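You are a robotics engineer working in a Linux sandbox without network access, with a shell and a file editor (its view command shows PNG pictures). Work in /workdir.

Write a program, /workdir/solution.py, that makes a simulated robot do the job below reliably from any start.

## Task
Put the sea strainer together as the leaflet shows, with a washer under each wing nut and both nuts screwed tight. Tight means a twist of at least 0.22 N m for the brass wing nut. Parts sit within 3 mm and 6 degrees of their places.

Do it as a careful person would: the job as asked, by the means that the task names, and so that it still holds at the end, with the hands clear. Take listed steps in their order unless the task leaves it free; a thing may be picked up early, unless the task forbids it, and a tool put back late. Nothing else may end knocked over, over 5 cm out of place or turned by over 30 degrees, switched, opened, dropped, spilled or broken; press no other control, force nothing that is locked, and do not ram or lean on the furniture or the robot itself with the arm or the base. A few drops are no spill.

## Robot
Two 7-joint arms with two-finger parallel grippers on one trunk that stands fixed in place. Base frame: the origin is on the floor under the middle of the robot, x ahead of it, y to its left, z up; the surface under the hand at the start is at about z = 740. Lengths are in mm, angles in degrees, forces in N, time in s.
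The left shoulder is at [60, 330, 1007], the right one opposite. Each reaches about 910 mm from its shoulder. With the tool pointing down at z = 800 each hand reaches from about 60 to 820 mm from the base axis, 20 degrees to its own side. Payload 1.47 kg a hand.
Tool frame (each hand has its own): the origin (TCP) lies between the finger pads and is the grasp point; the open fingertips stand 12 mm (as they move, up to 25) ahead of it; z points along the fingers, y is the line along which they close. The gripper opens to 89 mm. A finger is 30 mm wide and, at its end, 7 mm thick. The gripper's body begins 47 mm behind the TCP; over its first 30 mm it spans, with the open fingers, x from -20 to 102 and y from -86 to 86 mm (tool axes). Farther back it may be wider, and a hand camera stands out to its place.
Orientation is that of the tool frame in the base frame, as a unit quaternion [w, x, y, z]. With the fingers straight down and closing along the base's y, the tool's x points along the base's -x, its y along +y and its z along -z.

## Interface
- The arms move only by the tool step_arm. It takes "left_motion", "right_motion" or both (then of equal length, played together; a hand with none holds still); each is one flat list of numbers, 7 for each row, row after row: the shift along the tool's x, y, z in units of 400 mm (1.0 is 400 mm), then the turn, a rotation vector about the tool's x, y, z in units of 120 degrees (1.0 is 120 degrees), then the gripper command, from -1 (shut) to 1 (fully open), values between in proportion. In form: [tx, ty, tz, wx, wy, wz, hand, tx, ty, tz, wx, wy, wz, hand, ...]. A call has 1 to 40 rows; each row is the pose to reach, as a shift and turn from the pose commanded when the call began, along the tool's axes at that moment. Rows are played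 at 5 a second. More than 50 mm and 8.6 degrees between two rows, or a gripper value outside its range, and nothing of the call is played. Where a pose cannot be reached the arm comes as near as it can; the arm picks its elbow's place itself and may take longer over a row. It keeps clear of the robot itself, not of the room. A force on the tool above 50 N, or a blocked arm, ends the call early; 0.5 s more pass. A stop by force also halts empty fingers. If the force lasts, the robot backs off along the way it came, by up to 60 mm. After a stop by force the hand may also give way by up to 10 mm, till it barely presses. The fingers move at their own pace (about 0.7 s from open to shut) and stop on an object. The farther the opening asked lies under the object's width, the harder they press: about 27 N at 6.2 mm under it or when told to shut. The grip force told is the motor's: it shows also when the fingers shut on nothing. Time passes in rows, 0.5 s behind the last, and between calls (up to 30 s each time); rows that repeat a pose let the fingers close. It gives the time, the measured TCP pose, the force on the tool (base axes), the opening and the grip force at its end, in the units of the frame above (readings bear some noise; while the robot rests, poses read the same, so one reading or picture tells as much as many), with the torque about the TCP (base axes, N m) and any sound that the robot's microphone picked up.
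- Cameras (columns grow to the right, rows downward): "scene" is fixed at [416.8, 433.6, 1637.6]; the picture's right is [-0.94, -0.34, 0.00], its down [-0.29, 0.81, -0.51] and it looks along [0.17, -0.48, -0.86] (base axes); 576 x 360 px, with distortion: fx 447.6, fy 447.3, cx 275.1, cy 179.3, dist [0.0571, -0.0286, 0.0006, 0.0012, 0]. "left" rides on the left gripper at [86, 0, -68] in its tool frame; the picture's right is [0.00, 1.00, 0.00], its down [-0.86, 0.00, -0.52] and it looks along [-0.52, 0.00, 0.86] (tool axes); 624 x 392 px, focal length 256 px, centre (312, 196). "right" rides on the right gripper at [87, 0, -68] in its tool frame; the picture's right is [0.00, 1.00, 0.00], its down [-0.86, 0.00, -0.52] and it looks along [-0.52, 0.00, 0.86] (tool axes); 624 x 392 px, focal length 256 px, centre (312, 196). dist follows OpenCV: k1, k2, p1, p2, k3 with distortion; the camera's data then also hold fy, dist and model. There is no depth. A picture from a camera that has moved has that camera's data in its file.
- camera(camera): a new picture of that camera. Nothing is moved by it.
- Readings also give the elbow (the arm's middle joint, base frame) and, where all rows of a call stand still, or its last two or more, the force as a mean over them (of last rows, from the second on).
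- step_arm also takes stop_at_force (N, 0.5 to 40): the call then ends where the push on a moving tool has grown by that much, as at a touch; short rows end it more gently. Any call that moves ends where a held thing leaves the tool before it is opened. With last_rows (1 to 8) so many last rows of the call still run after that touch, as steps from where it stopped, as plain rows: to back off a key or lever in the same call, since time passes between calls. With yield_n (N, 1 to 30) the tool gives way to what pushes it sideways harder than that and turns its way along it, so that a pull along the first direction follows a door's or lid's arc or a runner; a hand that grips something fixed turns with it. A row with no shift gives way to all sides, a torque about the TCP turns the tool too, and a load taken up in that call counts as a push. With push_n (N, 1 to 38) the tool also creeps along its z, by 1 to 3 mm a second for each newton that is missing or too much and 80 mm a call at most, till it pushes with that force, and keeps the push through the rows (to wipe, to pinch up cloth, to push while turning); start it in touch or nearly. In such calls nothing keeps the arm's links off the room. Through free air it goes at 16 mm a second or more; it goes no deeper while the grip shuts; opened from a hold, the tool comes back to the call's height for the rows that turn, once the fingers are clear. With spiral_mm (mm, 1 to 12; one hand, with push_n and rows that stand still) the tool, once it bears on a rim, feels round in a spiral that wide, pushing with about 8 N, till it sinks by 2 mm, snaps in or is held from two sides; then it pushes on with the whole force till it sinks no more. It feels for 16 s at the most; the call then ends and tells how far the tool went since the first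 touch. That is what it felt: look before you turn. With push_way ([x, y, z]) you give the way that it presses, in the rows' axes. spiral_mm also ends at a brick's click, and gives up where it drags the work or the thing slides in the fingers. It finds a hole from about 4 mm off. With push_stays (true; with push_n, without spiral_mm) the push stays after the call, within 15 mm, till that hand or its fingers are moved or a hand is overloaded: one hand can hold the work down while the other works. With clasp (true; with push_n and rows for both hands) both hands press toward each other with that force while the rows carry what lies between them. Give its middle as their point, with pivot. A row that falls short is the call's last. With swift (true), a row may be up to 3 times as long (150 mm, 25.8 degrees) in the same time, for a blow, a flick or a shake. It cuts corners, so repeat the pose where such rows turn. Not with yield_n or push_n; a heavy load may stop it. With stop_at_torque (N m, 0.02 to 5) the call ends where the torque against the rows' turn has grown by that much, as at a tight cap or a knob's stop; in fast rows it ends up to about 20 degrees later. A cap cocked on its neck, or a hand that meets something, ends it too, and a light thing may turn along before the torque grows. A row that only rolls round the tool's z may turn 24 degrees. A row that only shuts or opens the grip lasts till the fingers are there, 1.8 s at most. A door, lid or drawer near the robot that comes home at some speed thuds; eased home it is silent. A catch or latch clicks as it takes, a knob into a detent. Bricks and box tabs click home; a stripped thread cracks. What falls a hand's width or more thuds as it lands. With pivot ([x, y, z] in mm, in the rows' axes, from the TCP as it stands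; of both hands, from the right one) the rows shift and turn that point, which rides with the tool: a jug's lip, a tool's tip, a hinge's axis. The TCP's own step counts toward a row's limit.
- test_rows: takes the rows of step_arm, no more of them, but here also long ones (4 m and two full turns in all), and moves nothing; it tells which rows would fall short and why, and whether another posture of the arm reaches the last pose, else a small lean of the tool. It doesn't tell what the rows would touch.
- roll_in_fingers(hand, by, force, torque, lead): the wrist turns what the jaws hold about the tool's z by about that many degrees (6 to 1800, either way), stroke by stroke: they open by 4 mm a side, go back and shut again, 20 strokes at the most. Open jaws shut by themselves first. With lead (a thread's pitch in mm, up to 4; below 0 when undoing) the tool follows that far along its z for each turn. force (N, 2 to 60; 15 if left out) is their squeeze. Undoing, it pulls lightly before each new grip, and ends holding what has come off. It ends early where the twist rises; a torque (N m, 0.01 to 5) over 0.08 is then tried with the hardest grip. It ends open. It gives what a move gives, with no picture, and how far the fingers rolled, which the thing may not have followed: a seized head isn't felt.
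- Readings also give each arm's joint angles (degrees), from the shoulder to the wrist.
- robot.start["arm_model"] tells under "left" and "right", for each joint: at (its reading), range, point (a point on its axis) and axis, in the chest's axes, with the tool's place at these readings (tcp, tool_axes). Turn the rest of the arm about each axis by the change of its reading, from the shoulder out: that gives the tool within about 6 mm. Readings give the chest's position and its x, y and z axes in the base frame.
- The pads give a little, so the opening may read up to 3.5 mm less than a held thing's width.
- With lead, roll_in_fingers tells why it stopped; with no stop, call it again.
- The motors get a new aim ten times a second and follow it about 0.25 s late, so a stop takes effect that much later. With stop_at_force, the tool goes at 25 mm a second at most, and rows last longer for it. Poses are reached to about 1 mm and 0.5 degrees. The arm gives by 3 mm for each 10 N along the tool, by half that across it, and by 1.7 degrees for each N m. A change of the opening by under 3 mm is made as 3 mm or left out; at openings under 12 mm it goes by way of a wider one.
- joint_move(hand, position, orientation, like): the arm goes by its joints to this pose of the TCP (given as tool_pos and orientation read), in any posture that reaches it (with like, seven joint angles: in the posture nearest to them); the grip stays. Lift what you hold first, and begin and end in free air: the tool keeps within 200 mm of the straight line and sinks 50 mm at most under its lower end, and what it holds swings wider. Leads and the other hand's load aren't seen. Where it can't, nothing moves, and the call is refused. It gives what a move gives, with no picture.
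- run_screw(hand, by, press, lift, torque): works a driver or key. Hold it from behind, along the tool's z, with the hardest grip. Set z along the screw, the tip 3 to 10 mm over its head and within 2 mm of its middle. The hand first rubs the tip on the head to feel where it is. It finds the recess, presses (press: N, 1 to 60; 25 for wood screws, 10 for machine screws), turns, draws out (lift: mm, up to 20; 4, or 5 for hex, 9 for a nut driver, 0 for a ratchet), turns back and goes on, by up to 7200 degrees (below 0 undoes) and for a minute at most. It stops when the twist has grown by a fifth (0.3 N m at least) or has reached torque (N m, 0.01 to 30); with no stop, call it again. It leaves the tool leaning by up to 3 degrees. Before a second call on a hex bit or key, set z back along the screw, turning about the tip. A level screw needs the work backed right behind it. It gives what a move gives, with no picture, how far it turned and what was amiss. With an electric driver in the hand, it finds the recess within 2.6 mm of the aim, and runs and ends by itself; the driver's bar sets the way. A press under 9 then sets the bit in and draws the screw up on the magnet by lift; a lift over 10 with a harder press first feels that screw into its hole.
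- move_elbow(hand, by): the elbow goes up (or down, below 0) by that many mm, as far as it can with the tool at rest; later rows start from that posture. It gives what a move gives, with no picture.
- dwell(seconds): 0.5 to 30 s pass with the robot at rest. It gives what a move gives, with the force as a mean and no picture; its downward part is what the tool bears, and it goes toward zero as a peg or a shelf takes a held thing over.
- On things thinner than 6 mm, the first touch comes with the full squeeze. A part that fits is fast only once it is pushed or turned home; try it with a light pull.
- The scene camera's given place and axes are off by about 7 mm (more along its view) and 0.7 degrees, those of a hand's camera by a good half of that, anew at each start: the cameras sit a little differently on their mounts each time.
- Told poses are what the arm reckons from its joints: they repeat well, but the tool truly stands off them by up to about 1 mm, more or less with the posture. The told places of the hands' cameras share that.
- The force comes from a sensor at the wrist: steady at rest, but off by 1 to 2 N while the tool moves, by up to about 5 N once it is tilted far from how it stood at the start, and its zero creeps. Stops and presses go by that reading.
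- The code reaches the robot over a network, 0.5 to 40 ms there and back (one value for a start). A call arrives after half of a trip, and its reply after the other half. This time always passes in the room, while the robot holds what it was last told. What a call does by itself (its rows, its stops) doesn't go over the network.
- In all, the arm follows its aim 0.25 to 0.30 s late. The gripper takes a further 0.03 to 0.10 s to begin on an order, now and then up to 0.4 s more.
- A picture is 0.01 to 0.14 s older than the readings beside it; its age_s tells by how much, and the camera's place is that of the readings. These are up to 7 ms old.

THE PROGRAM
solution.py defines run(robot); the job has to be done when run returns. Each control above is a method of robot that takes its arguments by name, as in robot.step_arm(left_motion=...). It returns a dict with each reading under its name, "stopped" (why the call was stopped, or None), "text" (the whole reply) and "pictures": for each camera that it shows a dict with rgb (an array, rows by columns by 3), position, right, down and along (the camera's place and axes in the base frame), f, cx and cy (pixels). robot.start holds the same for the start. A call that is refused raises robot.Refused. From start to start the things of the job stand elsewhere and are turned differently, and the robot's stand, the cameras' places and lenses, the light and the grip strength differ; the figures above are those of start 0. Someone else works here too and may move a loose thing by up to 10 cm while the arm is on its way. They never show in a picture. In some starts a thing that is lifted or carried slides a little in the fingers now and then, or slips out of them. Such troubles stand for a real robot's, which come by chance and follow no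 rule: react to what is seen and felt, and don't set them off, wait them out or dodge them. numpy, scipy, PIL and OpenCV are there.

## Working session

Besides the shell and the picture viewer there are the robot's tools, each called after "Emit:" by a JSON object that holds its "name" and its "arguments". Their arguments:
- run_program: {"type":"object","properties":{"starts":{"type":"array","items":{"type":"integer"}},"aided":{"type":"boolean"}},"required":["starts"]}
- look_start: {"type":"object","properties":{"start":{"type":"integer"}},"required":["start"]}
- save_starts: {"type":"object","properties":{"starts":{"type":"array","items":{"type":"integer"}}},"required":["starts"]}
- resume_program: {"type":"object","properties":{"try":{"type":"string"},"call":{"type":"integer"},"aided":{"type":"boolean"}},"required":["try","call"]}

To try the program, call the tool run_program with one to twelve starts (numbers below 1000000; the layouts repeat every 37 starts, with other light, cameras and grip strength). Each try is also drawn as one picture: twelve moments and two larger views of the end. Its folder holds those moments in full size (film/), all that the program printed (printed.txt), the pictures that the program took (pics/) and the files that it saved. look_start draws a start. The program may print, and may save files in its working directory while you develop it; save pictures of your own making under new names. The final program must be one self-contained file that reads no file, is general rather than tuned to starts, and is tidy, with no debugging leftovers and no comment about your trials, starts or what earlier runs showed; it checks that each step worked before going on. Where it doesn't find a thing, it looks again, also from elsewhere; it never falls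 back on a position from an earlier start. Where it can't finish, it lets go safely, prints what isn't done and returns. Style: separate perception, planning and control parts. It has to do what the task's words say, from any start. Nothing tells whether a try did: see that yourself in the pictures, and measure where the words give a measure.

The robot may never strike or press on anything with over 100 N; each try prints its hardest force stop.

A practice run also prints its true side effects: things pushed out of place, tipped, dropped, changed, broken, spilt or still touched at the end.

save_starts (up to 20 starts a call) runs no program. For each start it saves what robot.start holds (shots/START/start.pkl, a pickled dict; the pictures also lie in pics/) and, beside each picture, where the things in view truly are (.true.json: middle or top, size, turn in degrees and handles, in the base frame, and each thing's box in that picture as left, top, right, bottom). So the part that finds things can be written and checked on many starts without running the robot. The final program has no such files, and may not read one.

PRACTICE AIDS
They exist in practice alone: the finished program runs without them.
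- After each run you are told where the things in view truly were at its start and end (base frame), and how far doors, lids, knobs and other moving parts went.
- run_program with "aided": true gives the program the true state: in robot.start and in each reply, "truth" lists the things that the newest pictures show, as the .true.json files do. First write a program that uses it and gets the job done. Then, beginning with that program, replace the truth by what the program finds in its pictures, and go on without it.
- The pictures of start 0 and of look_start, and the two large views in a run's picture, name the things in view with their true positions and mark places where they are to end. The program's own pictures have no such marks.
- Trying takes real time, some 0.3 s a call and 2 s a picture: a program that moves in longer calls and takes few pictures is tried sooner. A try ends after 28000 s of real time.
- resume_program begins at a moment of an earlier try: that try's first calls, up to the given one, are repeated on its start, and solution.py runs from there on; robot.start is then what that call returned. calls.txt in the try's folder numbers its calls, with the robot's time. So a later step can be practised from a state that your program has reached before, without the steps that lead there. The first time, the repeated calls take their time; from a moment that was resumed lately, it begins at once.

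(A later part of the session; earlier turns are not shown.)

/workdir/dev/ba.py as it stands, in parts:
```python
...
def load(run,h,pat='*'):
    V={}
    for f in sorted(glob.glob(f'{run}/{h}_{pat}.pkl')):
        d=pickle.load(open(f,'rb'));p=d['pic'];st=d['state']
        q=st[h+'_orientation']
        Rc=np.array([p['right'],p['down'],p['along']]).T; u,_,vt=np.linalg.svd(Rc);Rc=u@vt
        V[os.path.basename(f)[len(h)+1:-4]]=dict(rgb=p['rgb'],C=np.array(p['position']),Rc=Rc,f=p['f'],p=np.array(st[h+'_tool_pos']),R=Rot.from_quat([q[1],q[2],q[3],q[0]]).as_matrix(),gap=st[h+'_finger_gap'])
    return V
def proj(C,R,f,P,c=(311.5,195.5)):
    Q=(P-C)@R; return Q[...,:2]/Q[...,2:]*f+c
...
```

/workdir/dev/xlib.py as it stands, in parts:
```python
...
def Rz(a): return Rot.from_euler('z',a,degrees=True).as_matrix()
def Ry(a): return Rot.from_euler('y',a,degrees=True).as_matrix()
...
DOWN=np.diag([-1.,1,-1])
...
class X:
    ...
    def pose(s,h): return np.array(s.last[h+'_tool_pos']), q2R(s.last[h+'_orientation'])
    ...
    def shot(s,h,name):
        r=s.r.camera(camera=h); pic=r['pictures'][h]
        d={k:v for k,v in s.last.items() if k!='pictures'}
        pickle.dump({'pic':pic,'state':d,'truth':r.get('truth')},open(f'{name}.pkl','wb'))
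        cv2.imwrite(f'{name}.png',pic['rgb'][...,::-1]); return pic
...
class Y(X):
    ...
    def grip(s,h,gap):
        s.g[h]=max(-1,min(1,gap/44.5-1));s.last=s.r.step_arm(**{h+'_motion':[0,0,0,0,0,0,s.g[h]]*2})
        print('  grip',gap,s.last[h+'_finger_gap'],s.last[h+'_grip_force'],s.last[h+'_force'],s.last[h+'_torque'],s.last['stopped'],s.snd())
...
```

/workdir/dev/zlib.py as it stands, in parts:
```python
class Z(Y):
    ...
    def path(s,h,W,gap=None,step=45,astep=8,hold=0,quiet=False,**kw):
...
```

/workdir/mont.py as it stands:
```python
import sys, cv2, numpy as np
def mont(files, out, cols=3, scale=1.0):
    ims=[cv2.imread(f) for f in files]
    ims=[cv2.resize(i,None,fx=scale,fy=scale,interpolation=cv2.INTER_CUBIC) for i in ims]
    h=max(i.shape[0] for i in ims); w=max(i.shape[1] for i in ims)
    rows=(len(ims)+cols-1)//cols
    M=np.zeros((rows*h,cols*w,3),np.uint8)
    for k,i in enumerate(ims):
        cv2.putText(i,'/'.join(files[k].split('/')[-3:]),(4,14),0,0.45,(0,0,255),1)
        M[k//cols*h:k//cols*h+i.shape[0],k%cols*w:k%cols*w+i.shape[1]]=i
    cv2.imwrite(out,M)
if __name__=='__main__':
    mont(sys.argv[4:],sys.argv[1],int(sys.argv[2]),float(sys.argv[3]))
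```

```bash
cd /workdir; cut -c1-900 runs/015_start7/printed.txt | head -32;  grep truth runs/015_start7/printed.txt | cut -c1-200; cd runs/015_start7; python ../../mont.py ../../v/a.png 2 1.4 left_g*.png
```

```text
{'stopped': None, 'text': 'right hand would fall short: row 2, 3, 4 (row 2: the arm is stretched; short by 188.0 mm and 0.0 degrees; another posture of the arm reaches the last pose)', 'right hand would fall short': 'row 2, 3, 4 (row 2: the arm is stretched; short by 188.0 mm and 0.0 degrees; another posture of the arm reaches the last pose)', 'truth': [{'name': 'strainer basket', 'centre': [414.0, -11.0, 783.0], 'size': [67.0, 67.0, 86.0], 'yaw': -134.0, 'tilt': 0, 'foot_top_z': [740.0, 826.0]}, {'name': 'lid seal', 'centre': [590.0, 312.0, 749.0], 'size': [92.0, 92.0, 5.0], 'yaw': -90.0, 'tilt': 8, 'foot_top_z': [737.0, 760.0]}, {'name': 'clear lid', 'centre': [499.0, 168.0, 758.0], 'size': [92.0, 92.0, 36.0], 'yaw': -105.0, 'tilt': 0, 'foot_top_z': [740.0, 776.0]}, {'name': 'lid yoke', 'centre': [715.0, -203.0, 746.0], 'size': [160.0, 70.0, 8.0], 'yaw': -85.0, 'tilt': 3, 'foot_top_z':
{'stopped': None, 'text': 'every row is in reach', 'every row is in reach': '', 'truth': [{'name': 'strainer basket', 'centre': [414.0, -11.0, 783.0], 'size': [67.0, 67.0, 86.0], 'yaw': -134.0, 'tilt': 0, 'foot_top_z': [740.0, 826.0]}, {'name': 'lid seal', 'centre': [590.0, 312.0, 749.0], 'size': [92.0, 92.0, 5.0], 'yaw': -90.0, 'tilt': 8, 'foot_top_z': [737.0, 760.0]}, {'name': 'clear lid', 'centre': [499.0, 168.0, 758.0], 'size': [92.0, 92.0, 36.0], 'yaw': -105.0, 'tilt': 0, 'foot_top_z': [740.0, 776.0]}, {'name': 'lid yoke', 'centre': [715.0, -203.0, 746.0], 'size': [160.0, 70.0, 8.0], 'yaw': -85.0, 'tilt': 3, 'foot_top_z': [740.0, 752.0]}, {'name': 'steel washer', 'centre':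 [585.0, -142.0, 749.0], 'size': [24.0, 24.0, 2.0], 'yaw': -90.0, 'tilt': 0, 'foot_top_z': [748.0, 750.0]}, {'name': 'steel washer', 'centre': [585.0, -198.0, 749.0], 'size': [24.0, 24.0, 2.0], 'yaw': -90.0, 'tilt'
clock: 3.0
left_tool_pos: [373.0, 117.5, 1117.3]
left_orientation: [0.0, 0.001, 1.0, 0.0]
left_force: [-0.2, 0.0, 0.0]
left_torque: [0.01, -0.03, 0.0]
left_finger_gap: 89.0
left_grip_force: 0.1
left_joint angles: [47.9, -18.9, -11.0, 110.9, -3.6, 87.7, -142.5]
left_elbow: [35.9, 370.9, 1301.1]
right_tool_pos: [299.6, -420.3, 1080.4]
right_orientation: [-0.001, 0.967, 0.256, 0.002]
right_force: [0.0, 0.2, 0.3]
right_torque: [-0.03, 0.01, 0.0]
right_finger_gap: 89.0
right_grip_force: 0.0
right_joint angles: [18.0, -49.4, -23.2, 133.7, -17.2, 93.0, -28.3]
right_elbow: [-114.9, -409.0, 1234.1]
chest position: [0.1, -0.1, 1007.1]
chest axes: [[1.0, 0.0, 0.0], [0.0, 1.0, 0.0], [0.0, 0.0, 1.0]]
clock: 6.1
left_tool_pos: [300.2, 420.6, 1079.8]
left_orientation: [0.0, 0.966, -0.26, 0.001]
left_force: [0.2, -0.3, 0.3]
left_torque: [0.05, 0.02, 0.0]
left_finger_gap: 89.0
left_grip_force: 0.1
left_joint angles: [18.0, -49.2, -23.1, 133.7, -17.3, 92.9, -28.6]
left_elbow: [-115.0, 408.0, 1234.9]
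right_tool_pos: [299.9, -420.1, 1080.4]
right_orientation: [0.0, 0.966, 0.259, 0.001]
{'stopped': None, 'text': 'right hand would fall short: row 2, 3, 4 (row 2: the arm is stretched; short by 188.0 mm and 0.0 degrees; another posture of the arm reaches the last pose)', 'right hand wou
{'stopped': None, 'text': 'every row is in reach', 'every row is in reach': '', 'truth': [{'name': 'strainer basket', 'centre': [414.0, -11.0, 783.0], 'size': [67.0, 67.0, 86.0], 'yaw': -134.0, 'tilt'
  truth [('steel washer', [585.0, -142.0, 749.0], -90.0, 0, [748.0, 750.0]), ('steel washer', [585.0, -198.0, 749.0], -90.0, 0, [748.0, 750.0])]
  truth [('steel washer', [585.0, -142.0, 749.0], -90.0, 0, [748.0, 750.0]), ('steel washer', [477.0, -138.0, 741.0], -177.0, 180, [740.0, 742.0])]
  truth [('steel washer', [585.0, -142.0, 749.0], -90.0, 0, [748.0, 750.0]), ('steel washer', [475.0, -135.0, 741.0], -173.0, 180, [740.0, 742.0])]
  truth [('steel washer', [585.0, -142.0, 749.0], -90.0, 0, [748.0, 750.0]), ('steel washer', [475.0, -135.0, 741.0], -173.0, 180, [740.0, 742.0])]
  truth [('steel washer', [585.0, -142.0, 749.0], -90.0, 0, [748.0, 750.0]), ('steel washer', [475.0, -135.0, 741.0], -173.0, 180, [740.0, 742.0])]
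  truth [('steel washer', [585.0, -142.0, 749.0], -90.0, 0, [748.0, 750.0]), ('steel washer', [475.0, -135.0, 741.0], -173.0, 180, [740.0, 742.0])]
  truth [('steel washer', [585.0, -142.0, 749.0], -90.0, 0, [748.0, 750.0]), ('steel washer', [475.0, -135.0, 741.0], -173.0, 180, [740.0, 742.0])]
  truth [('steel washer', [585.0, -142.0, 749.0], -90.0, 0, [748.0, 750.0]), ('steel washer', [475.0, -135.0, 741.0], -173.0, 180, [740.0, 742.0])]
  truth [('steel washer', [585.0, -142.0, 749.0], -90.0, 0, [748.0, 750.0]), ('steel washer', [475.0, -135.0, 741.0], -171.0, 180, [740.0, 742.0])]
  truth [('steel washer', [585.0, -142.0, 749.0], -90.0, 0, [748.0, 750.0]), ('steel washer', [475.0, -135.0, 741.0], -171.0, 180, [740.0, 742.0])]
```

View /workdir/v/a.png

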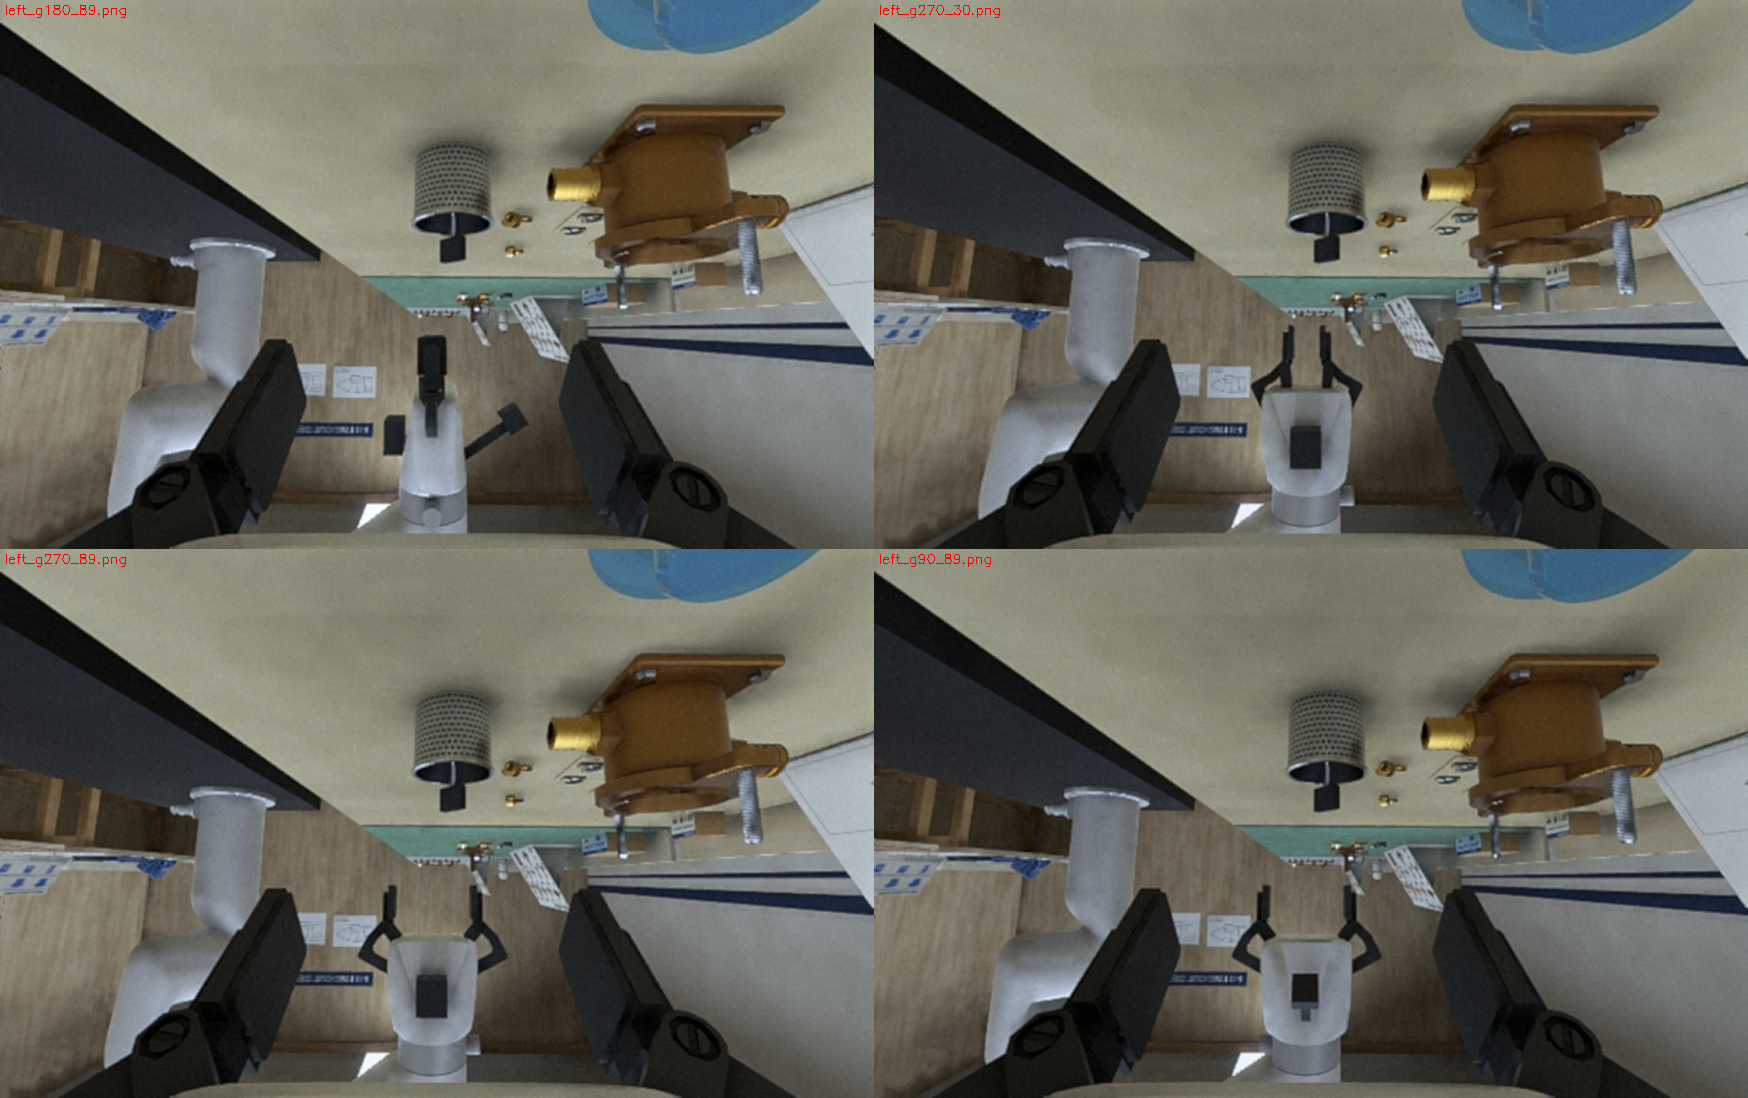

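```bash
cd /workdir; cut -c1-170 runs/015_start7/printed.txt | tail -48 | grep -v truth | head -24; python - <<'EOF'
import sys;sys.path.insert(0,'dev')
from ba import *
T=[]
for n,ax in [('g180_89',0),('g270_89',1),('g270_30',1)]:
    d=pickle.load(open(f'runs/015_start7/left_{n}.pkl','rb'));p=d['pic'];st=d['state'];q=st['right_orientation'];R=Rot.from_quat([q[1],q[2],q[3],q[0]]).as_matrix();t=np.array(st['right_tool_pos'])
    a,z=np.meshgrid(np.arange(-110,120,.4),np.arange(-230,40,.4));P=np.zeros(a.shape+(3,));P[...,ax]=a;P[...,2]=z
    uv=proj(np.array(p['position']),np.array([p['right'],p['down'],p['along']]).T,p['f'],P@R.T+t).astype(np.float32)
    im=cv2.remap(p['rgb'][...,::-1],uv[...,0],uv[...,1],cv2.INTER_CUBIC);im=(255*(im/255.)**.6).astype(np.uint8)
    for v in range(-100,120,20): x=int((v+110)/.4);cv2.line(im,(x,0),(x,700),(0,0,255),1) if v%40==0 else 0;cv2.putText(im,str(v),(x,12),0,.4,(0,0,255))
    for v in range(-220,40,20): y=int((v+230)/.4);cv2.line(im,(0,y),(700,y),(0,0,255),1) if v%40==0 else 0;cv2.putText(im,str(v),(0,y),0,.4,(0,0,255))
    T.append(im)
cv2.imwrite('v/a.png',np.hstack(T))
EOF
```

```text
right [ 400. -170.  900.] e [-1.8  0.4 -1.4] [-0.41  0.08  0.49] F [0.2, 0.0, 0.0] T [0.0, 0.03, 0.0] gap 89.0 0.1 t 21.5 []
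  grip 30 29.4 0.0 [0.2, 0.1, 0.0] [-0.01, 0.03, -0.01] None []
left [400. 250. 950.] e [ 0.2 -0.8 -0.2] [ 0.    0.11 -0.11] F [0.2, -0.3, 0.1] T [0.04, 0.02, 0.0] gap 89.0 0.0 t 26.2 []
right [ 585. -198.  800.] e [-1.2  0.9 -1.6] [0.11 0.11 0.46] F [0.4, 0.0, 0.0] T [0.02, 0.05, -0.01] gap 35.5 0.1 t 29.8 []
right [ 585. -198.  768.] e [-1.9  1.4  0. ] [0.11 0.11 0.46] F [-0.2, -0.1, 1.0] T [-0.01, 0.03, -0.01] gap 35.5 0.3 t 32.1 ["stopped in row 4 (right hand): the force on
  grip 0 24.0 28.0 [0.7, -0.6, 2.0] [-0.01, 0.02, 0.0] None []
right [ 585. -198.  790.] e [-0.9 -0.5 -0.7] [-0.46  0.11 -0.11] F [0.1, 0.2, 0.0] T [-0.03, 0.03, 0.0] gap 24.0 27.9 t 34.3 []
right [ 480. -150.  790.] e [-1.  0.  0.] [-0.46 -0.11 -0.23] F [0.4, 0.0, -0.1] T [0.01, 0.08, 0.01] gap 24.0 28.0 t 35.5 []
right [ 480. -150.  760.] e [-0.3 -0.4 17.8] [-0.46 -0.   -0.11] F [0.2, 0.1, 0.0] T [0.0, 0.04, 0.0] gap 24.0 28.2 t 37.2 ["stopped in row 6 (right hand): the force on t
  grip 36 35.5 0.0 [0.3, 0.1, -0.1] [-0.01, 0.05, 0.0] None []
right [ 480. -150.  800.] e [0.  0.  0.2] [-0.    0.11 -0.11] F [0.1, 0.0, -0.1] T [0.01, 0.04, 0.0] gap 35.5 0.1 t 39.2 []
right [ 477. -138.  780.] e [1.  0.1 1.4] [-0.    0.11 -0.23] F [-0.7, -0.4, 3.1] T [-0.09, 0.02, -0.03] gap 32.0 0.8 t 40.1 []
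right [ 477. -138.  760.] e [ 0.4  0.1 21. ] [-0.    0.11 -0.23] F [-0.2, -0.4, 1.2] T [-0.02, 0.04, -0.02] gap 32.0 0.2 t 41.2 ["stopped in row 3 (right hand): the force
right [ 477.4 -137.9  781. ] e [-0.1 -0.1  0.2] [-0.    0.11  0.23] F [0.0, -0.1, 0.4] T [-0.04, 0.05, -0.01] gap 31.7 0.5 t 42.0 []
  grip 0 0.0 23.0 [0.0, 0.1, -0.1] [-0.01, 0.02, 0.0] None []
right [ 477. -138.  790.] e [ 0.2  0.5 -0.5] [-0.    0.11  0.23] F [-0.1, 0.0, -0.2] T [0.01, -0.01, -0.01] gap 0.0 22.5 t 44.4 []
right [ 477. -138.  780.] e [-0.6  0.1 -0.6] [0.   0.   0.23] F [0.0, 0.0, 0.1] T [0.02, 0.0, 0.0] gap 0.0 22.7 t 46.0 []
right [ 477. -138.  760.] e [-0.4  0.3 18.4] [ 0.   -0.11  0.23] F [0.1, 0.1, 0.0] T [0.0, 0.02, 0.0] gap 0.0 22.6 t 47.1 ["stopped in row 3 (right hand): the force on th
  grip 36 35.8 0.1 [0.1, 0.1, 0.0] [0.0, 0.02, 0.0] None []
right [ 477. -138.  800.] e [-0.3  0.   0.5] [ 0.   -0.23  0.23] F [0.2, 0.0, -0.2] T [0.01, 0.05, -0.02] gap 35.8 0.1 t 49.2 []
right [ 475. -135.  780.] e [-0.2 -0.1  0.3] [ 0.   -0.23 -0.34] F [0.1, 0.1, 0.1] T [-0.03, 0.01, -0.01] gap 32.0 0.1 t 50.6 []
right [ 475. -135.  760.] e [ 0.3 -0.1 11. ] [ 0.   -0.23 -0.34] F [-0.4, -0.1, 0.7] T [-0.01, 0.0, -0.01] gap 32.0 0.9 t 52.7 ["stopped in row 7 (right hand): the force 
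right [ 475.3 -135.1  770.6] e [0.  0.1 0.4] [0.34 0.34 0.23] F [-0.4, -0.5, 1.7] T [-0.03, 0.0, -0.02] gap 32.0 0.3 t 53.5 []
  grip 0 0.0 22.4 [0.0, 0.0, 0.2] [0.0, 0.02, -0.01] None []Traceback (most recent call last):
  File "<stdin>", line 2, in <module>
  File "/workdir/dev/ba.py", line 2, in <module>
    from scipy.spatial.transform import Rotation as Rot
    from scipy._lib import _pep440
    from scipy._lib._testutils import PytestTester
    import shutil
    import zlib
  File "/workdir/dev/zlib.py", line 1, in <module>
    class Z(Y):
            ^
NameError: name 'Y' is not defined
```

View /workdir/v/a.png

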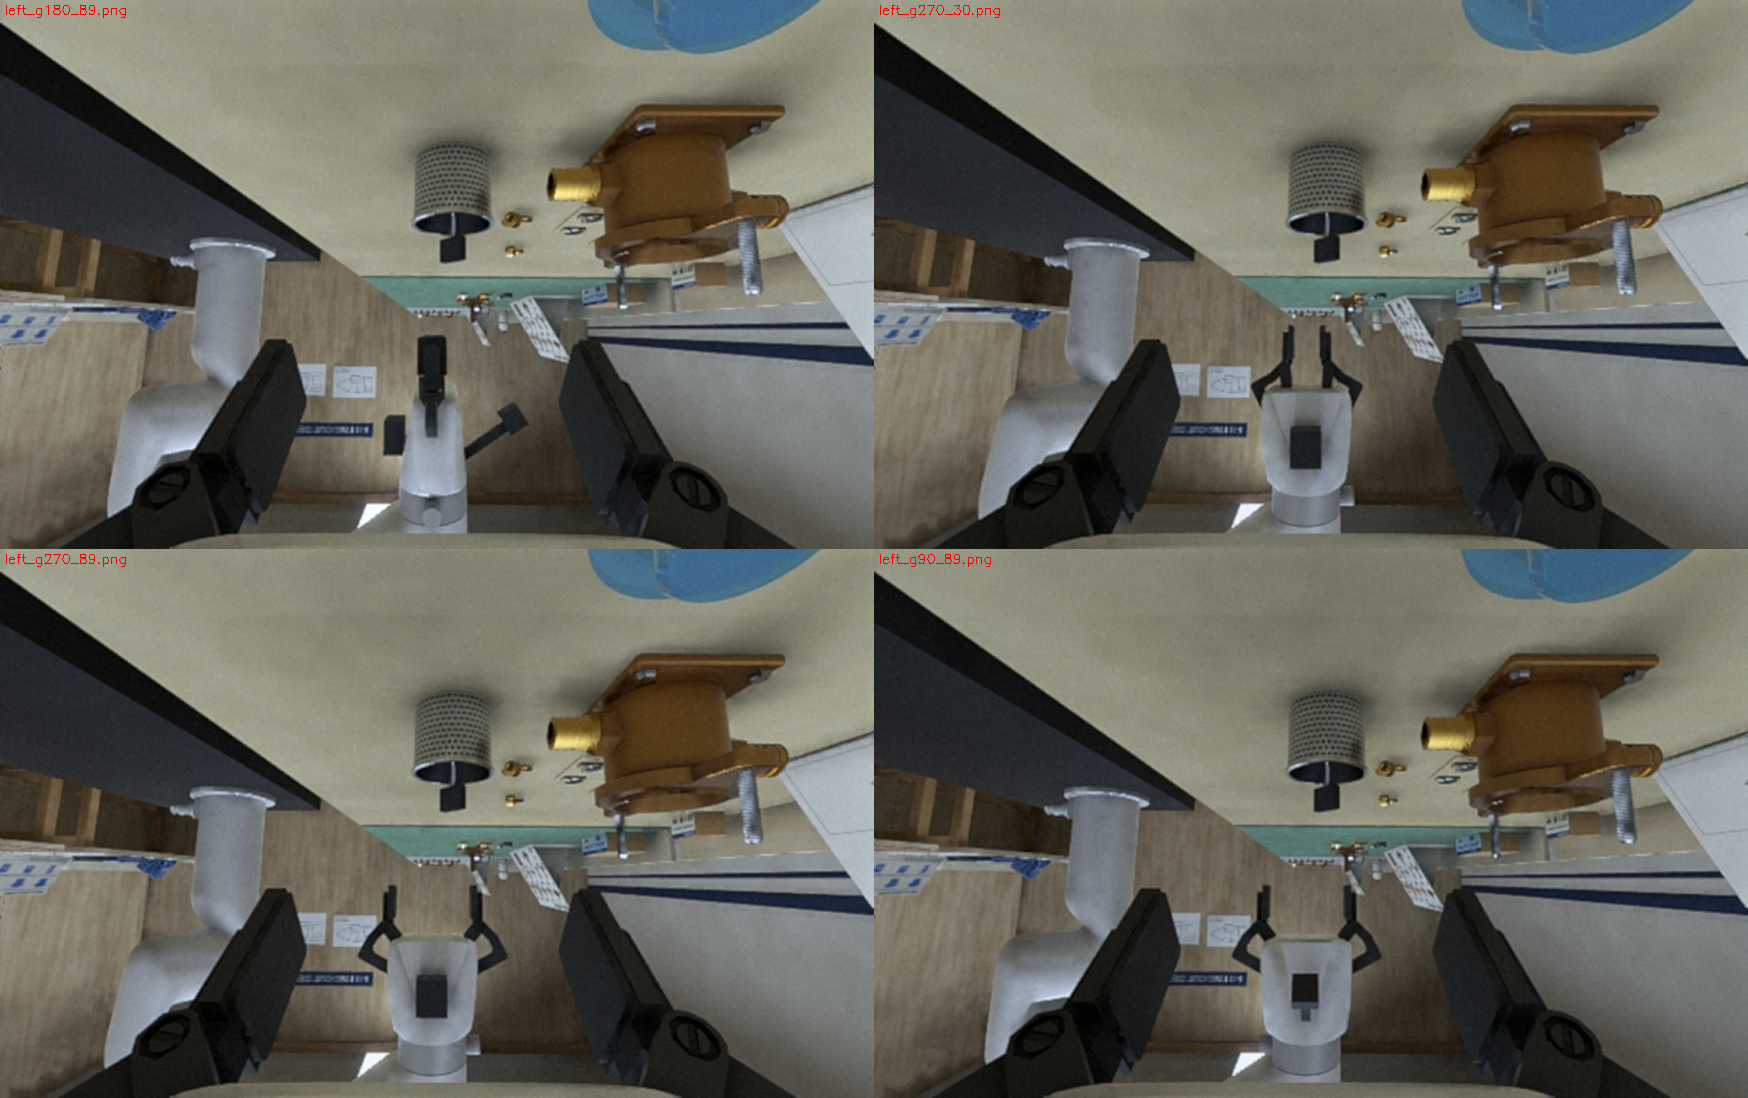

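```bash
cd /workdir; mv dev/zlib.py dev/ctl.py; rm -rf dev/__pycache__; python - <<'EOF'
import sys;sys.path.insert(0,'dev')
from ba import *
T=[]
for n,ax in [('g180_89',0),('g270_89',1),('g270_30',1)]:
    d=pickle.load(open(f'runs/015_start7/left_{n}.pkl','rb'));p=d['pic'];st=d['state'];q=st['right_orientation'];R=Rot.from_quat([q[1],q[2],q[3],q[0]]).as_matrix();t=np.array(st['right_tool_pos'])
    a,z=np.meshgrid(np.arange(-110,120,.5),np.arange(-200,40,.5));P=np.zeros(a.shape+(3,));P[...,ax]=a;P[...,2]=z
    uv=proj(np.array(p['position']),np.array([p['right'],p['down'],p['along']]).T,p['f'],P@R.T+t).astype(np.float32)
    im=cv2.remap(p['rgb'][...,::-1],uv[...,0],uv[...,1],cv2.INTER_CUBIC);im=(255*(im/255.)**.6).astype(np.uint8)
    for v in range(-100,120,20): x=int((v+110)/.5);cv2.line(im,(x,0),(x,700),(0,0,255),1) if v%40==0 else 0;cv2.putText(im,str(v),(x,12),0,.4,(0,0,255))
    for v in range(-200,40,20): y=int((v+200)/.5);cv2.line(im,(0,y),(700,y),(0,0,255),1) if v%40==0 else 0;cv2.putText(im,str(v),(0,y),0,.4,(0,0,255))
    T.append(im)
cv2.imwrite('v/a.png',np.hstack(T))
EOF
cat > dev/e11.py <<'EOF'
def run(robot):
    x=Z(robot);V=lambda *a:np.array(a,float);h='right'
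    def w():
        T=[t for t in robot.camera(camera=h)['truth'] if 'washer' in t['name']];t=min(T,key=lambda t:t['centre'][0]);print('   washer',t['centre'],t['tilt'],t['foot_top_z']);return V(*t['centre'])
    c=V(585,-198,0);R=Rz(-180)@DOWN
    x.path(h,[(c+[0,0,1000],Rz(-90)@DOWN),(c+[0,0,900],R),(c+[0,0,800],R)],gap=36,quiet=True);x.path(h,[(c+[0,0,770],R)],step=10,stop_at_force=4,quiet=True);x.grip(h,0);x.path(h,[(c+[0,0,790],R)],quiet=True)
    c=V(440,-260,0);x.path(h,[(c+[0,0,790],R)],quiet=True);x.path(h,[(c+[0,0,760],R)],step=3,stop_at_force=3);x.grip(h,36);x.path(h,[(c+[0,0,800],R)],quiet=True)
    for tilt,off,press,gap in [(0,0,0,0),(0,0,1.5,0),(0,0,0,21),(0,0,3,21),(8,13,0,0),(8,13,1.5,0),(20,15,0,0),(20,15,1.5,0),(40,17,0,0),(0,0,5,0)]:
        print('=====',tilt,off,press,gap)
        c=w()*[1,1,0];R=Rz(-180)@DOWN@Ry(tilt);p=c+[0,0,740]-R@[-off,0,25]
        x.path(h,[(p+[0,0,20],R)],gap=32,quiet=True);x.path(h,[(p-[0,0,8],R)],step=2,stop_at_force=3)
        if press:x.path(h,[(x.pose(h)[0]-[0,0,press],R)])
        x.grip(h,gap);w();x.shot(h,f'w{tilt}_{press}_{gap}');x.path(h,[(p+[0,0,20],R)],step=4);w()
        if x.last[h+'_finger_gap']>22: x.path(h,[(p-[0,0,8],R)],step=3,stop_at_force=3,quiet=True)
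        x.grip(h,36);x.path(h,[(p+[0,0,30],R)],quiet=True)
EOF
cat dev/xlib.py dev/ctl.py dev/e11.py > solution.py
```

```text
(no output)
```

View /workdir/v/a.png

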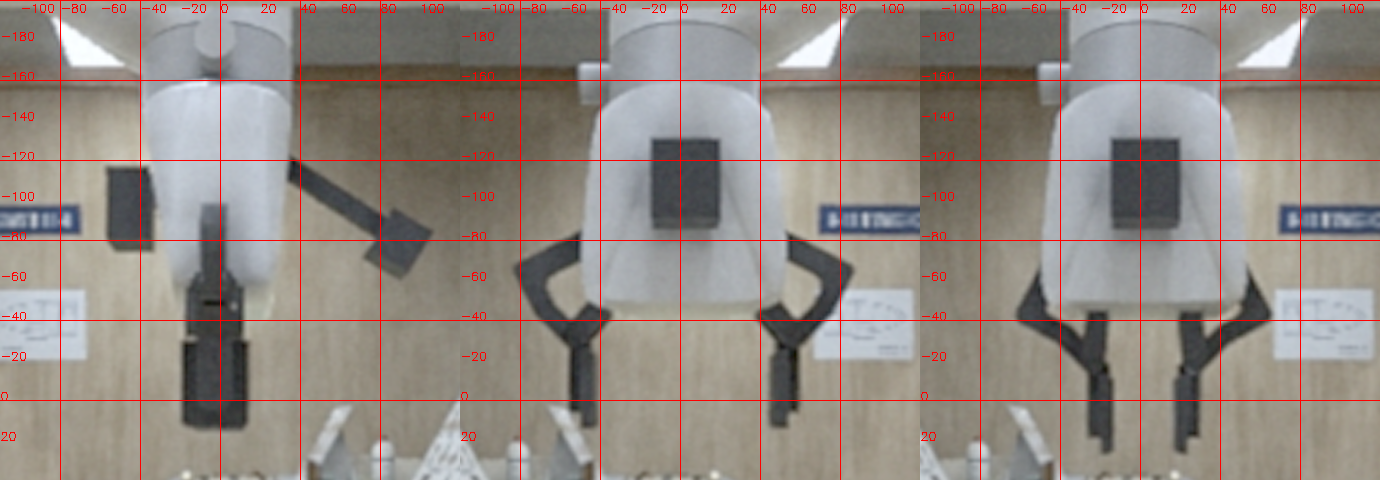

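Emit:
{"name": "run_program", "arguments": {"starts": [7], "aided": true}}

```text
start 7: the program ran to its end; ended at 117 s after 114 calls; force stops 1, the hardest at 50 N; side effects: none; picture: runs/016_start7/film.png
truly, at the start (base frame, mm): strainer basket middle [414.0, -11.0, 783.0], turned -134.0 degrees; lid seal middle [590.0, 312.0, 749.0], turned -90.0 degrees; clear lid middle [499.0, 168.0, 758.0], turned -105.0 degrees; lid yoke middle [715.0, -203.0, 746.0], turned -85.0 degrees; steel washer middle [585.0, -142.0, 749.0], turned -90.0 degrees; steel washer middle [585.0, -198.0, 749.0], turned -90.0 degrees; brass wing nut middle [496.0, -149.0, 749.0], turned 44.0 degrees; brass wing nut middle [529.0, -314.0, 749.0], turned 129.0 degrees
truly, at the end (base frame, mm): strainer basket middle [414.0, -11.0, 783.0], turned -134.0 degrees; lid seal middle [590.0, 312.0, 749.0], turned -90.0 degrees; clear lid middle [499.0, 168.0, 758.0], turned -105.0 degrees; lid yoke middle [715.0, -203.0, 746.0], turned -85.0 degrees; steel washer middle [585.0, -142.0, 749.0], turned -90.0 degrees; steel washer middle [444.0, -265.0, 741.0], turned -113.0 degrees; brass wing nut middle [496.0, -149.0, 749.0], turned 44.0 degrees; brass wing nut middle [529.0, -314.0, 749.0], turned 129.0 degrees
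 741.0] 0 [740.0, 742.0]
right [ 448.5 -262.   788.6] e [1.16 2.9  2.38] [ 0.13 -0.28 -0.09] F [0.1, -0.1, -0.3] T [0.01, 0.02, -0.01] gap 0.0 22.4 t 94.9 []
   washer [443.0, -265.0, 741.0] 0 [740.0, 742.0]
  grip 36 35.8 0.1 [0.2, -0.1, -0.3] [0.01, 0.02, 0.0] None []
===== 40 17 0 0
   washer [443.0, -265.0, 741.0] 0 [740.0, 742.0]
right [ 440.  -265.   762.1] e [1.15 1.5  6.72] [ 0.08 -0.39 -0.22] F [0.3, 0.2, 0.6] T [-0.04, 0.03, -0.03] gap 32.0 0.0 t 102.0 ["stopped in row 14 (right hand): the force on the tool changed by as much as was asked; the commanded pose now lies on the row's line, as far along as the tool got"]
  grip 0 0.0 22.0 [-1.1, 0.7, 4.4] [-0.01, 0.01, -0.03] None []
   washer [443.0, -272.0, 741.0] 0 [740.0, 742.0]
right [ 440.  -265.   790.1] e [  0.85   1.3  -10.38] [ 0.19 -0.39 -0.18] F [-0.2, 0.1, -0.2] T [-0.01, -0.03, -0.03] gap 0.0 22.5 t 104.2 ['stopped in row 4 (right hand): the held thing left the tool; the commanded pose is now the measured one']
   washer [443.0, -272.0, 741.0] 0 [740.0, 742.0]
  grip 36 35.8 0.0 [0.0, 0.2, -0.3] [-0.03, -0.02, -0.03] None []
===== 0 0 5 0
   washer [443.0, -272.0, 741.0] 0 [740.0, 742.0]
right [ 443. -272.  757.] e [ 0.2 -0.2  8. ] [0.11 0.11 0.11] F [0.3, 0.0, 0.2] T [-0.01, 0.05, -0.02] gap 32.0 0.0 t 111.6 ["stopped in row 12 (right hand): the force on the tool changed by as much as was asked; the commanded pose now lies on the row's line, as far along as the tool got"]
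right [ 443.2 -272.2  760. ] e [0.  0.3 4.8] [-0.23 -0.   -0.  ] F [-5.8, 0.8, 15.4] T [0.08, 0.18, 0.03] gap 32.6 1.7 t 112.4 []
  grip 0 0.0 22.4 [0.8, 0.7, -0.3] [-0.07, 0.07, -0.02] stopped in row 1 (right hand): the force on the tool passed its limit at 50 N (the readings are from after the stop); the commanded pose is now the measured one ['stops so far: 1, the hardest at 50 N', 'stopped in row 1 (right hand): the force on the tool passed its limit at 50 N (the readings are from after the stop); the commanded pose is now the measured one']
   washer [444.0, -265.0, 741.0] 0 [740.0, 742.0]
right [ 443. -272.  785.] e [  0.4   0.4 -10.3] [ 0.   -0.11  0.11] F [0.1, 0.2, -0.3] T [-0.02, 0.03, -0.03] gap 0.0 22.5 t 114.4 ['stops so far: 1, the hardest at 50 N', 'stopped in row 3 (right hand): the held thing left the tool; the commanded pose is now the measured one']
   washer [444.0, -265.0, 741.0] 0 [740.0, 742.0]
  grip 36 35.8 0.1 [0.2, 0.0, -0.3] [-0.01, 0.03, -0.02] None ['stops so far: 1, the hardest at 50 N']
```

```bash
cd /workdir; cut -c1-150 runs/016_start7/printed.txt | grep -v "grip 36"
```

```text
  grip 0 24.0 27.7 [0.3, 0.0, 0.2] [0.0, 0.04, 0.01] None []
right [ 440. -260.  760.] e [1.7 0.  5.6] [-0.    0.11 -0.  ] F [0.2, 0.2, 0.5] T [-0.01, 0.0, -0.01] gap 24.0 28.0 t 15.2 ["stopped in row 10 (right 
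===== 0 0 0 0
   washer [441.0, -260.0, 741.0] 0 [740.0, 742.0]
right [ 441. -260.  757.] e [-1.8  0.4  8. ] [-0.    0.11 -0.  ] F [0.3, 0.1, 0.4] T [-0.01, 0.06, 0.01] gap 31.7 0.1 t 22.3 ["stopped in row 12 (righ
  grip 0 0.0 22.1 [-1.6, 0.8, 6.4] [0.02, 0.04, -0.01] None []
   washer [441.0, -260.0, 741.0] 0 [740.0, 742.0]
right [ 441. -260.  785.] e [ -1.    0.  -11.2] [ 0.    0.   -0.11] F [0.0, 0.1, 0.0] T [-0.01, 0.02, -0.01] gap 0.0 22.9 t 25.0 ['stopped in row 3 (r
   washer [441.0, -260.0, 741.0] 0 [740.0, 742.0]
===== 0 0 1.5 0
   washer [441.0, -260.0, 741.0] 0 [740.0, 742.0]
right [ 441. -260.  757.] e [ 0.3 -0.4  8.1] [ 0.   -0.11 -0.11] F [0.3, 0.3, 0.3] T [-0.05, 0.04, 0.0] gap 32.0 0.0 t 31.6 ["stopped in row 12 (right
right [ 441.3 -260.4  763.6] e [0.  0.1 1.4] [ 0.    0.   -0.11] F [-0.8, 0.4, 3.1] T [-0.06, 0.06, 0.0] gap 32.0 0.0 t 32.4 []
  grip 0 0.0 21.9 [-1.7, 1.8, 9.3] [0.06, 0.08, -0.01] None []
   washer [442.0, -261.0, 741.0] 0 [740.0, 742.0]
right [ 441. -260.  785.] e [ -0.3  -0.1 -10.4] [ 0.   -0.11 -0.11] F [0.0, 0.0, 0.1] T [0.0, 0.0, -0.01] gap 0.0 22.9 t 35.1 ['stopped in row 4 (righ
   washer [442.0, -261.0, 741.0] 0 [740.0, 742.0]
===== 0 0 0 21
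   washer [442.0, -261.0, 741.0] 0 [740.0, 742.0]
right [ 442. -261.  757.] e [-0.1  0.   8.1] [ 0.   -0.11 -0.11] F [0.2, 0.0, 0.0] T [-0.01, 0.03, 0.0] gap 32.0 0.1 t 41.7 ["stopped in row 12 (right
  grip 21 21.1 0.1 [-0.1, 0.0, 0.8] [0.0, 0.06, -0.02] stopped in row 1 (right hand): the held thing left the tool; the commanded pose is now the meas
   washer [443.0, -264.0, 741.0] 0 [740.0, 742.0]
right [ 442. -261.  785.] e [0.7 0.2 2. ] [ 0.   -0.23 -0.11] F [-0.1, 0.1, -0.1] T [-0.01, 0.0, -0.02] gap 21.1 0.0 t 44.9 []
   washer [443.0, -264.0, 741.0] 0 [740.0, 742.0]
===== 0 0 3 21
   washer [443.0, -264.0, 741.0] 0 [740.0, 742.0]
right [ 443. -264.  757.] e [1.  0.4 8. ] [ 0.   -0.23 -0.11] F [0.1, 0.1, 0.2] T [-0.02, 0.0, -0.01] gap 32.3 0.1 t 51.5 ["stopped in row 13 (right h
right [ 444.  -263.6  762. ] e [ 0.  -0.1  2.9] [ 0.11 -0.11 -0.11] F [-3.2, 0.2, 9.1] T [-0.01, 0.08, 0.01] gap 32.3 0.0 t 52.2 []
  grip 21 23.7 16.6 [-0.4, -0.8, 8.0] [-0.03, 0.07, 0.01] None []
   washer [443.0, -264.0, 741.0] 0 [740.0, 742.0]
right [ 443. -264.  785.] e [  0.5  -0.3 -14.7] [ 0.11 -0.11  0.11] F [-0.2, -0.2, -0.3] T [0.02, 0.0, -0.01] gap 20.8 0.0 t 55.1 ['stopped in row 3 (
   washer [442.0, -264.0, 741.0] 0 [740.0, 742.0]
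===== 8 13 0 0
   washer [442.0, -264.0, 741.0] 0 [740.0, 742.0]
right [ 451.4 -264.   758.6] e [ 0.01 -0.6   8.13] [-0.02 -0.02  0.23] F [0.0, -0.2, 0.2] T [0.01, 0.01, 0.0] gap 32.0 0.0 t 61.5 ["stopped in row 12 
  grip 0 0.0 21.9 [-0.5, -0.1, 4.2] [0.01, 0.1, -0.01] None []
   washer [443.0, -265.0, 741.0] 0 [740.0, 742.0]
right [ 451.4 -264.   786.6] e [-0.49  0.3  -9.67] [-0.02 -0.14  0.23] F [0.1, -0.1, -0.1] T [0.02, 0.03, -0.02] gap 0.0 22.8 t 63.9 ['stopped in row 
   washer [443.0, -265.0, 741.0] 0 [740.0, 742.0]
===== 8 13 1.5 0
   washer [443.0, -265.0, 741.0] 0 [740.0, 742.0]
right [ 452.4 -265.   758.6] e [ 0.31 -0.1   8.23] [-0.02 -0.02  0.23] F [0.2, -0.2, 0.1] T [0.04, 0.04, 0.0] gap 32.0 0.1 t 69.8 ["stopped in row 12 
right [ 452.7 -265.1  765.3] e [0.1 0.  1.4] [ 0.03 -0.02 -0.46] F [-1.5, -0.3, 6.2] T [0.02, 0.14, 0.04] gap 32.0 0.1 t 70.6 []
  grip 0 0.0 0.9 [-0.1, 0.2, 1.9] [0.0, 0.05, -0.01] stopped in row 2 (right hand): the held thing left the tool; the commanded pose is now the measur
   washer [443.0, -263.0, 741.0] 0 [740.0, 742.0]
right [ 452.4 -265.   786.6] e [ 0.71 -0.4   2.13] [ 0.36 -0.14 -0.2 ] F [0.2, -0.1, -0.3] T [0.03, 0.02, -0.01] gap 0.0 0.8 t 74.4 []
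   washer [443.0, -263.0, 741.0] 0 [740.0, 742.0]
===== 20 15 0 0
   washer [443.0, -263.0, 741.0] 0 [740.0, 742.0]
right [ 448.5 -263.   760.6] e [ 0.26 -0.5   8.18] [ 0.23 -0.04  0.04] F [0.0, 0.1, 2.6] T [-0.03, 0.05, -0.01] gap 32.0 0.0 t 80.8 ["stopped in row 1
  grip 0 0.0 22.2 [-1.2, -0.8, 6.2] [-0.04, 0.06, -0.01] None []
   washer [443.0, -262.0, 741.0] 0 [740.0, 742.0]
right [ 448.5 -263.   788.6] e [-0.04  0.2  -0.52] [ 0.23 -0.04  0.04] F [0.1, 0.0, -0.4] T [0.0, 0.01, -0.01] gap 0.0 22.7 t 83.9 []
   washer [443.0, -262.0, 741.0] 0 [740.0, 742.0]
===== 20 15 1.5 0
   washer [443.0, -262.0, 741.0] 0 [740.0, 742.0]
right [ 448.5 -262.   760.6] e [ 0.66 -0.5   8.18] [ 0.11 -0.04  0.02] F [0.4, -0.1, 1.8] T [-0.03, 0.06, 0.0] gap 32.0 0.3 t 89.8 ["stopped in row 12
right [ 449.2 -262.5  767.3] e [ 0.  -0.1  1.5] [ 0.11 -0.04  0.02] F [-1.5, 0.2, 7.5] T [-0.05, 0.14, -0.02] gap 32.0 0.0 t 90.7 []
  grip 0 0.0 22.6 [-0.3, 0.2, 2.5] [0.03, 0.01, -0.01] stopped in row 2 (right hand): the held thing left the tool; the commanded pose is now the meas
   washer [443.0, -265.0, 741.0] 0 [740.0, 742.0]
right [ 448.5 -262.   788.6] e [1.16 2.9  2.38] [ 0.13 -0.28 -0.09] F [0.1, -0.1, -0.3] T [0.01, 0.02, -0.01] gap 0.0 22.4 t 94.9 []
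   washer [443.0, -265.0, 741.0] 0 [740.0, 742.0]
===== 40 17 0 0
   washer [443.0, -265.0, 741.0] 0 [740.0, 742.0]
right [ 440.  -265.   762.1] e [1.15 1.5  6.72] [ 0.08 -0.39 -0.22] F [0.3, 0.2, 0.6] T [-0.04, 0.03, -0.03] gap 32.0 0.0 t 102.0 ["stopped in row 14 
  grip 0 0.0 22.0 [-1.1, 0.7, 4.4] [-0.01, 0.01, -0.03] None []
   washer [443.0, -272.0, 741.0] 0 [740.0, 742.0]
right [ 440.  -265.   790.1] e [  0.85   1.3  -10.38] [ 0.19 -0.39 -0.18] F [-0.2, 0.1, -0.2] T [-0.01, -0.03, -0.03] gap 0.0 22.5 t 104.2 ['stopped i
   washer [443.0, -272.0, 741.0] 0 [740.0, 742.0]
===== 0 0 5 0
   washer [443.0, -272.0, 741.0] 0 [740.0, 742.0]
right [ 443. -272.  757.] e [ 0.2 -0.2  8. ] [0.11 0.11 0.11] F [0.3, 0.0, 0.2] T [-0.01, 0.05, -0.02] gap 32.0 0.0 t 111.6 ["stopped in row 12 (right
right [ 443.2 -272.2  760. ] e [0.  0.3 4.8] [-0.23 -0.   -0.  ] F [-5.8, 0.8, 15.4] T [0.08, 0.18, 0.03] gap 32.6 1.7 t 112.4 []
  grip 0 0.0 22.4 [0.8, 0.7, -0.3] [-0.07, 0.07, -0.02] stopped in row 1 (right hand): the force on the tool passed its limit at 50 N (the readings ar
   washer [444.0, -265.0, 741.0] 0 [740.0, 742.0]
right [ 443. -272.  785.] e [  0.4   0.4 -10.3] [ 0.   -0.11  0.11] F [0.1, 0.2, -0.3] T [-0.02, 0.03, -0.03] gap 0.0 22.5 t 114.4 ['stops so far: 1, 
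   washer [444.0, -265.0, 741.0] 0 [740.0, 742.0]
```

```bash
cd /workdir; head -12 runs/016_start7/calls.txt | tail -6; cat > dev/e11.py <<'EOF'
def run(robot):
    x=Z(robot);V=lambda *a:np.array(a,float);h='right'
    def w():
        T=[t for t in robot.camera(camera=h)['truth'] if 'washer' in t['name']];t=min(T,key=lambda t:t['centre'][0]);print('   washer',t['centre'],t['tilt'],t['foot_top_z']);return V(*t['centre'])
    x.g[h]=36/44.5-1
    for tilt,off,press,gap in [(0,0,1,23.6),(0,0,1,23.2),(0,0,2.5,23.6),(0,0,2.5,23.2),(15,12,1,23.5),(15,12,2.5,23.2),(35,14.5,1,23.5),(35,14.5,2.5,23.2),(35,14.5,2.5,22.5),(60,15,1,23.3),(60,15,2.5,23)]:
        print('=====',tilt,off,press,gap)
        c=w()*[1,1,0];R=Rz(-180)@DOWN@Ry(tilt);p=c+[0,0,740]-R@[-off,0,25]
        x.path(h,[(p+[0,0,25],R)],gap=28,quiet=True);x.path(h,[(p+[0,0,10],R)],gap=28,quiet=True);x.path(h,[(p-[0,0,8],R)],step=2,stop_at_force=3,quiet=True)
        if press:x.path(h,[(x.pose(h)[0]-[0,0,press],R)])
        x.grip(h,gap);x.shot(h,f'w{tilt}_{press}_{gap}');x.path(h,[(p+[0,0,8],R)],step=1);w()
        if x.last[h+'_grip_force']>1: x.path(h,[(p-[0,0,8],R)],step=3,stop_at_force=3,quiet=True)
        x.grip(h,36);x.path(h,[(p+[0,0,30],R)],quiet=True)
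EOF
cat dev/xlib.py dev/ctl.py dev/e11.py > solution.py
```

```text
7 15.2 s step_arm
8 17.2 s step_arm
9 18.0 s step_arm
10 18.0 s camera
11 19.4 s step_arm
12 22.3 s step_arm
```

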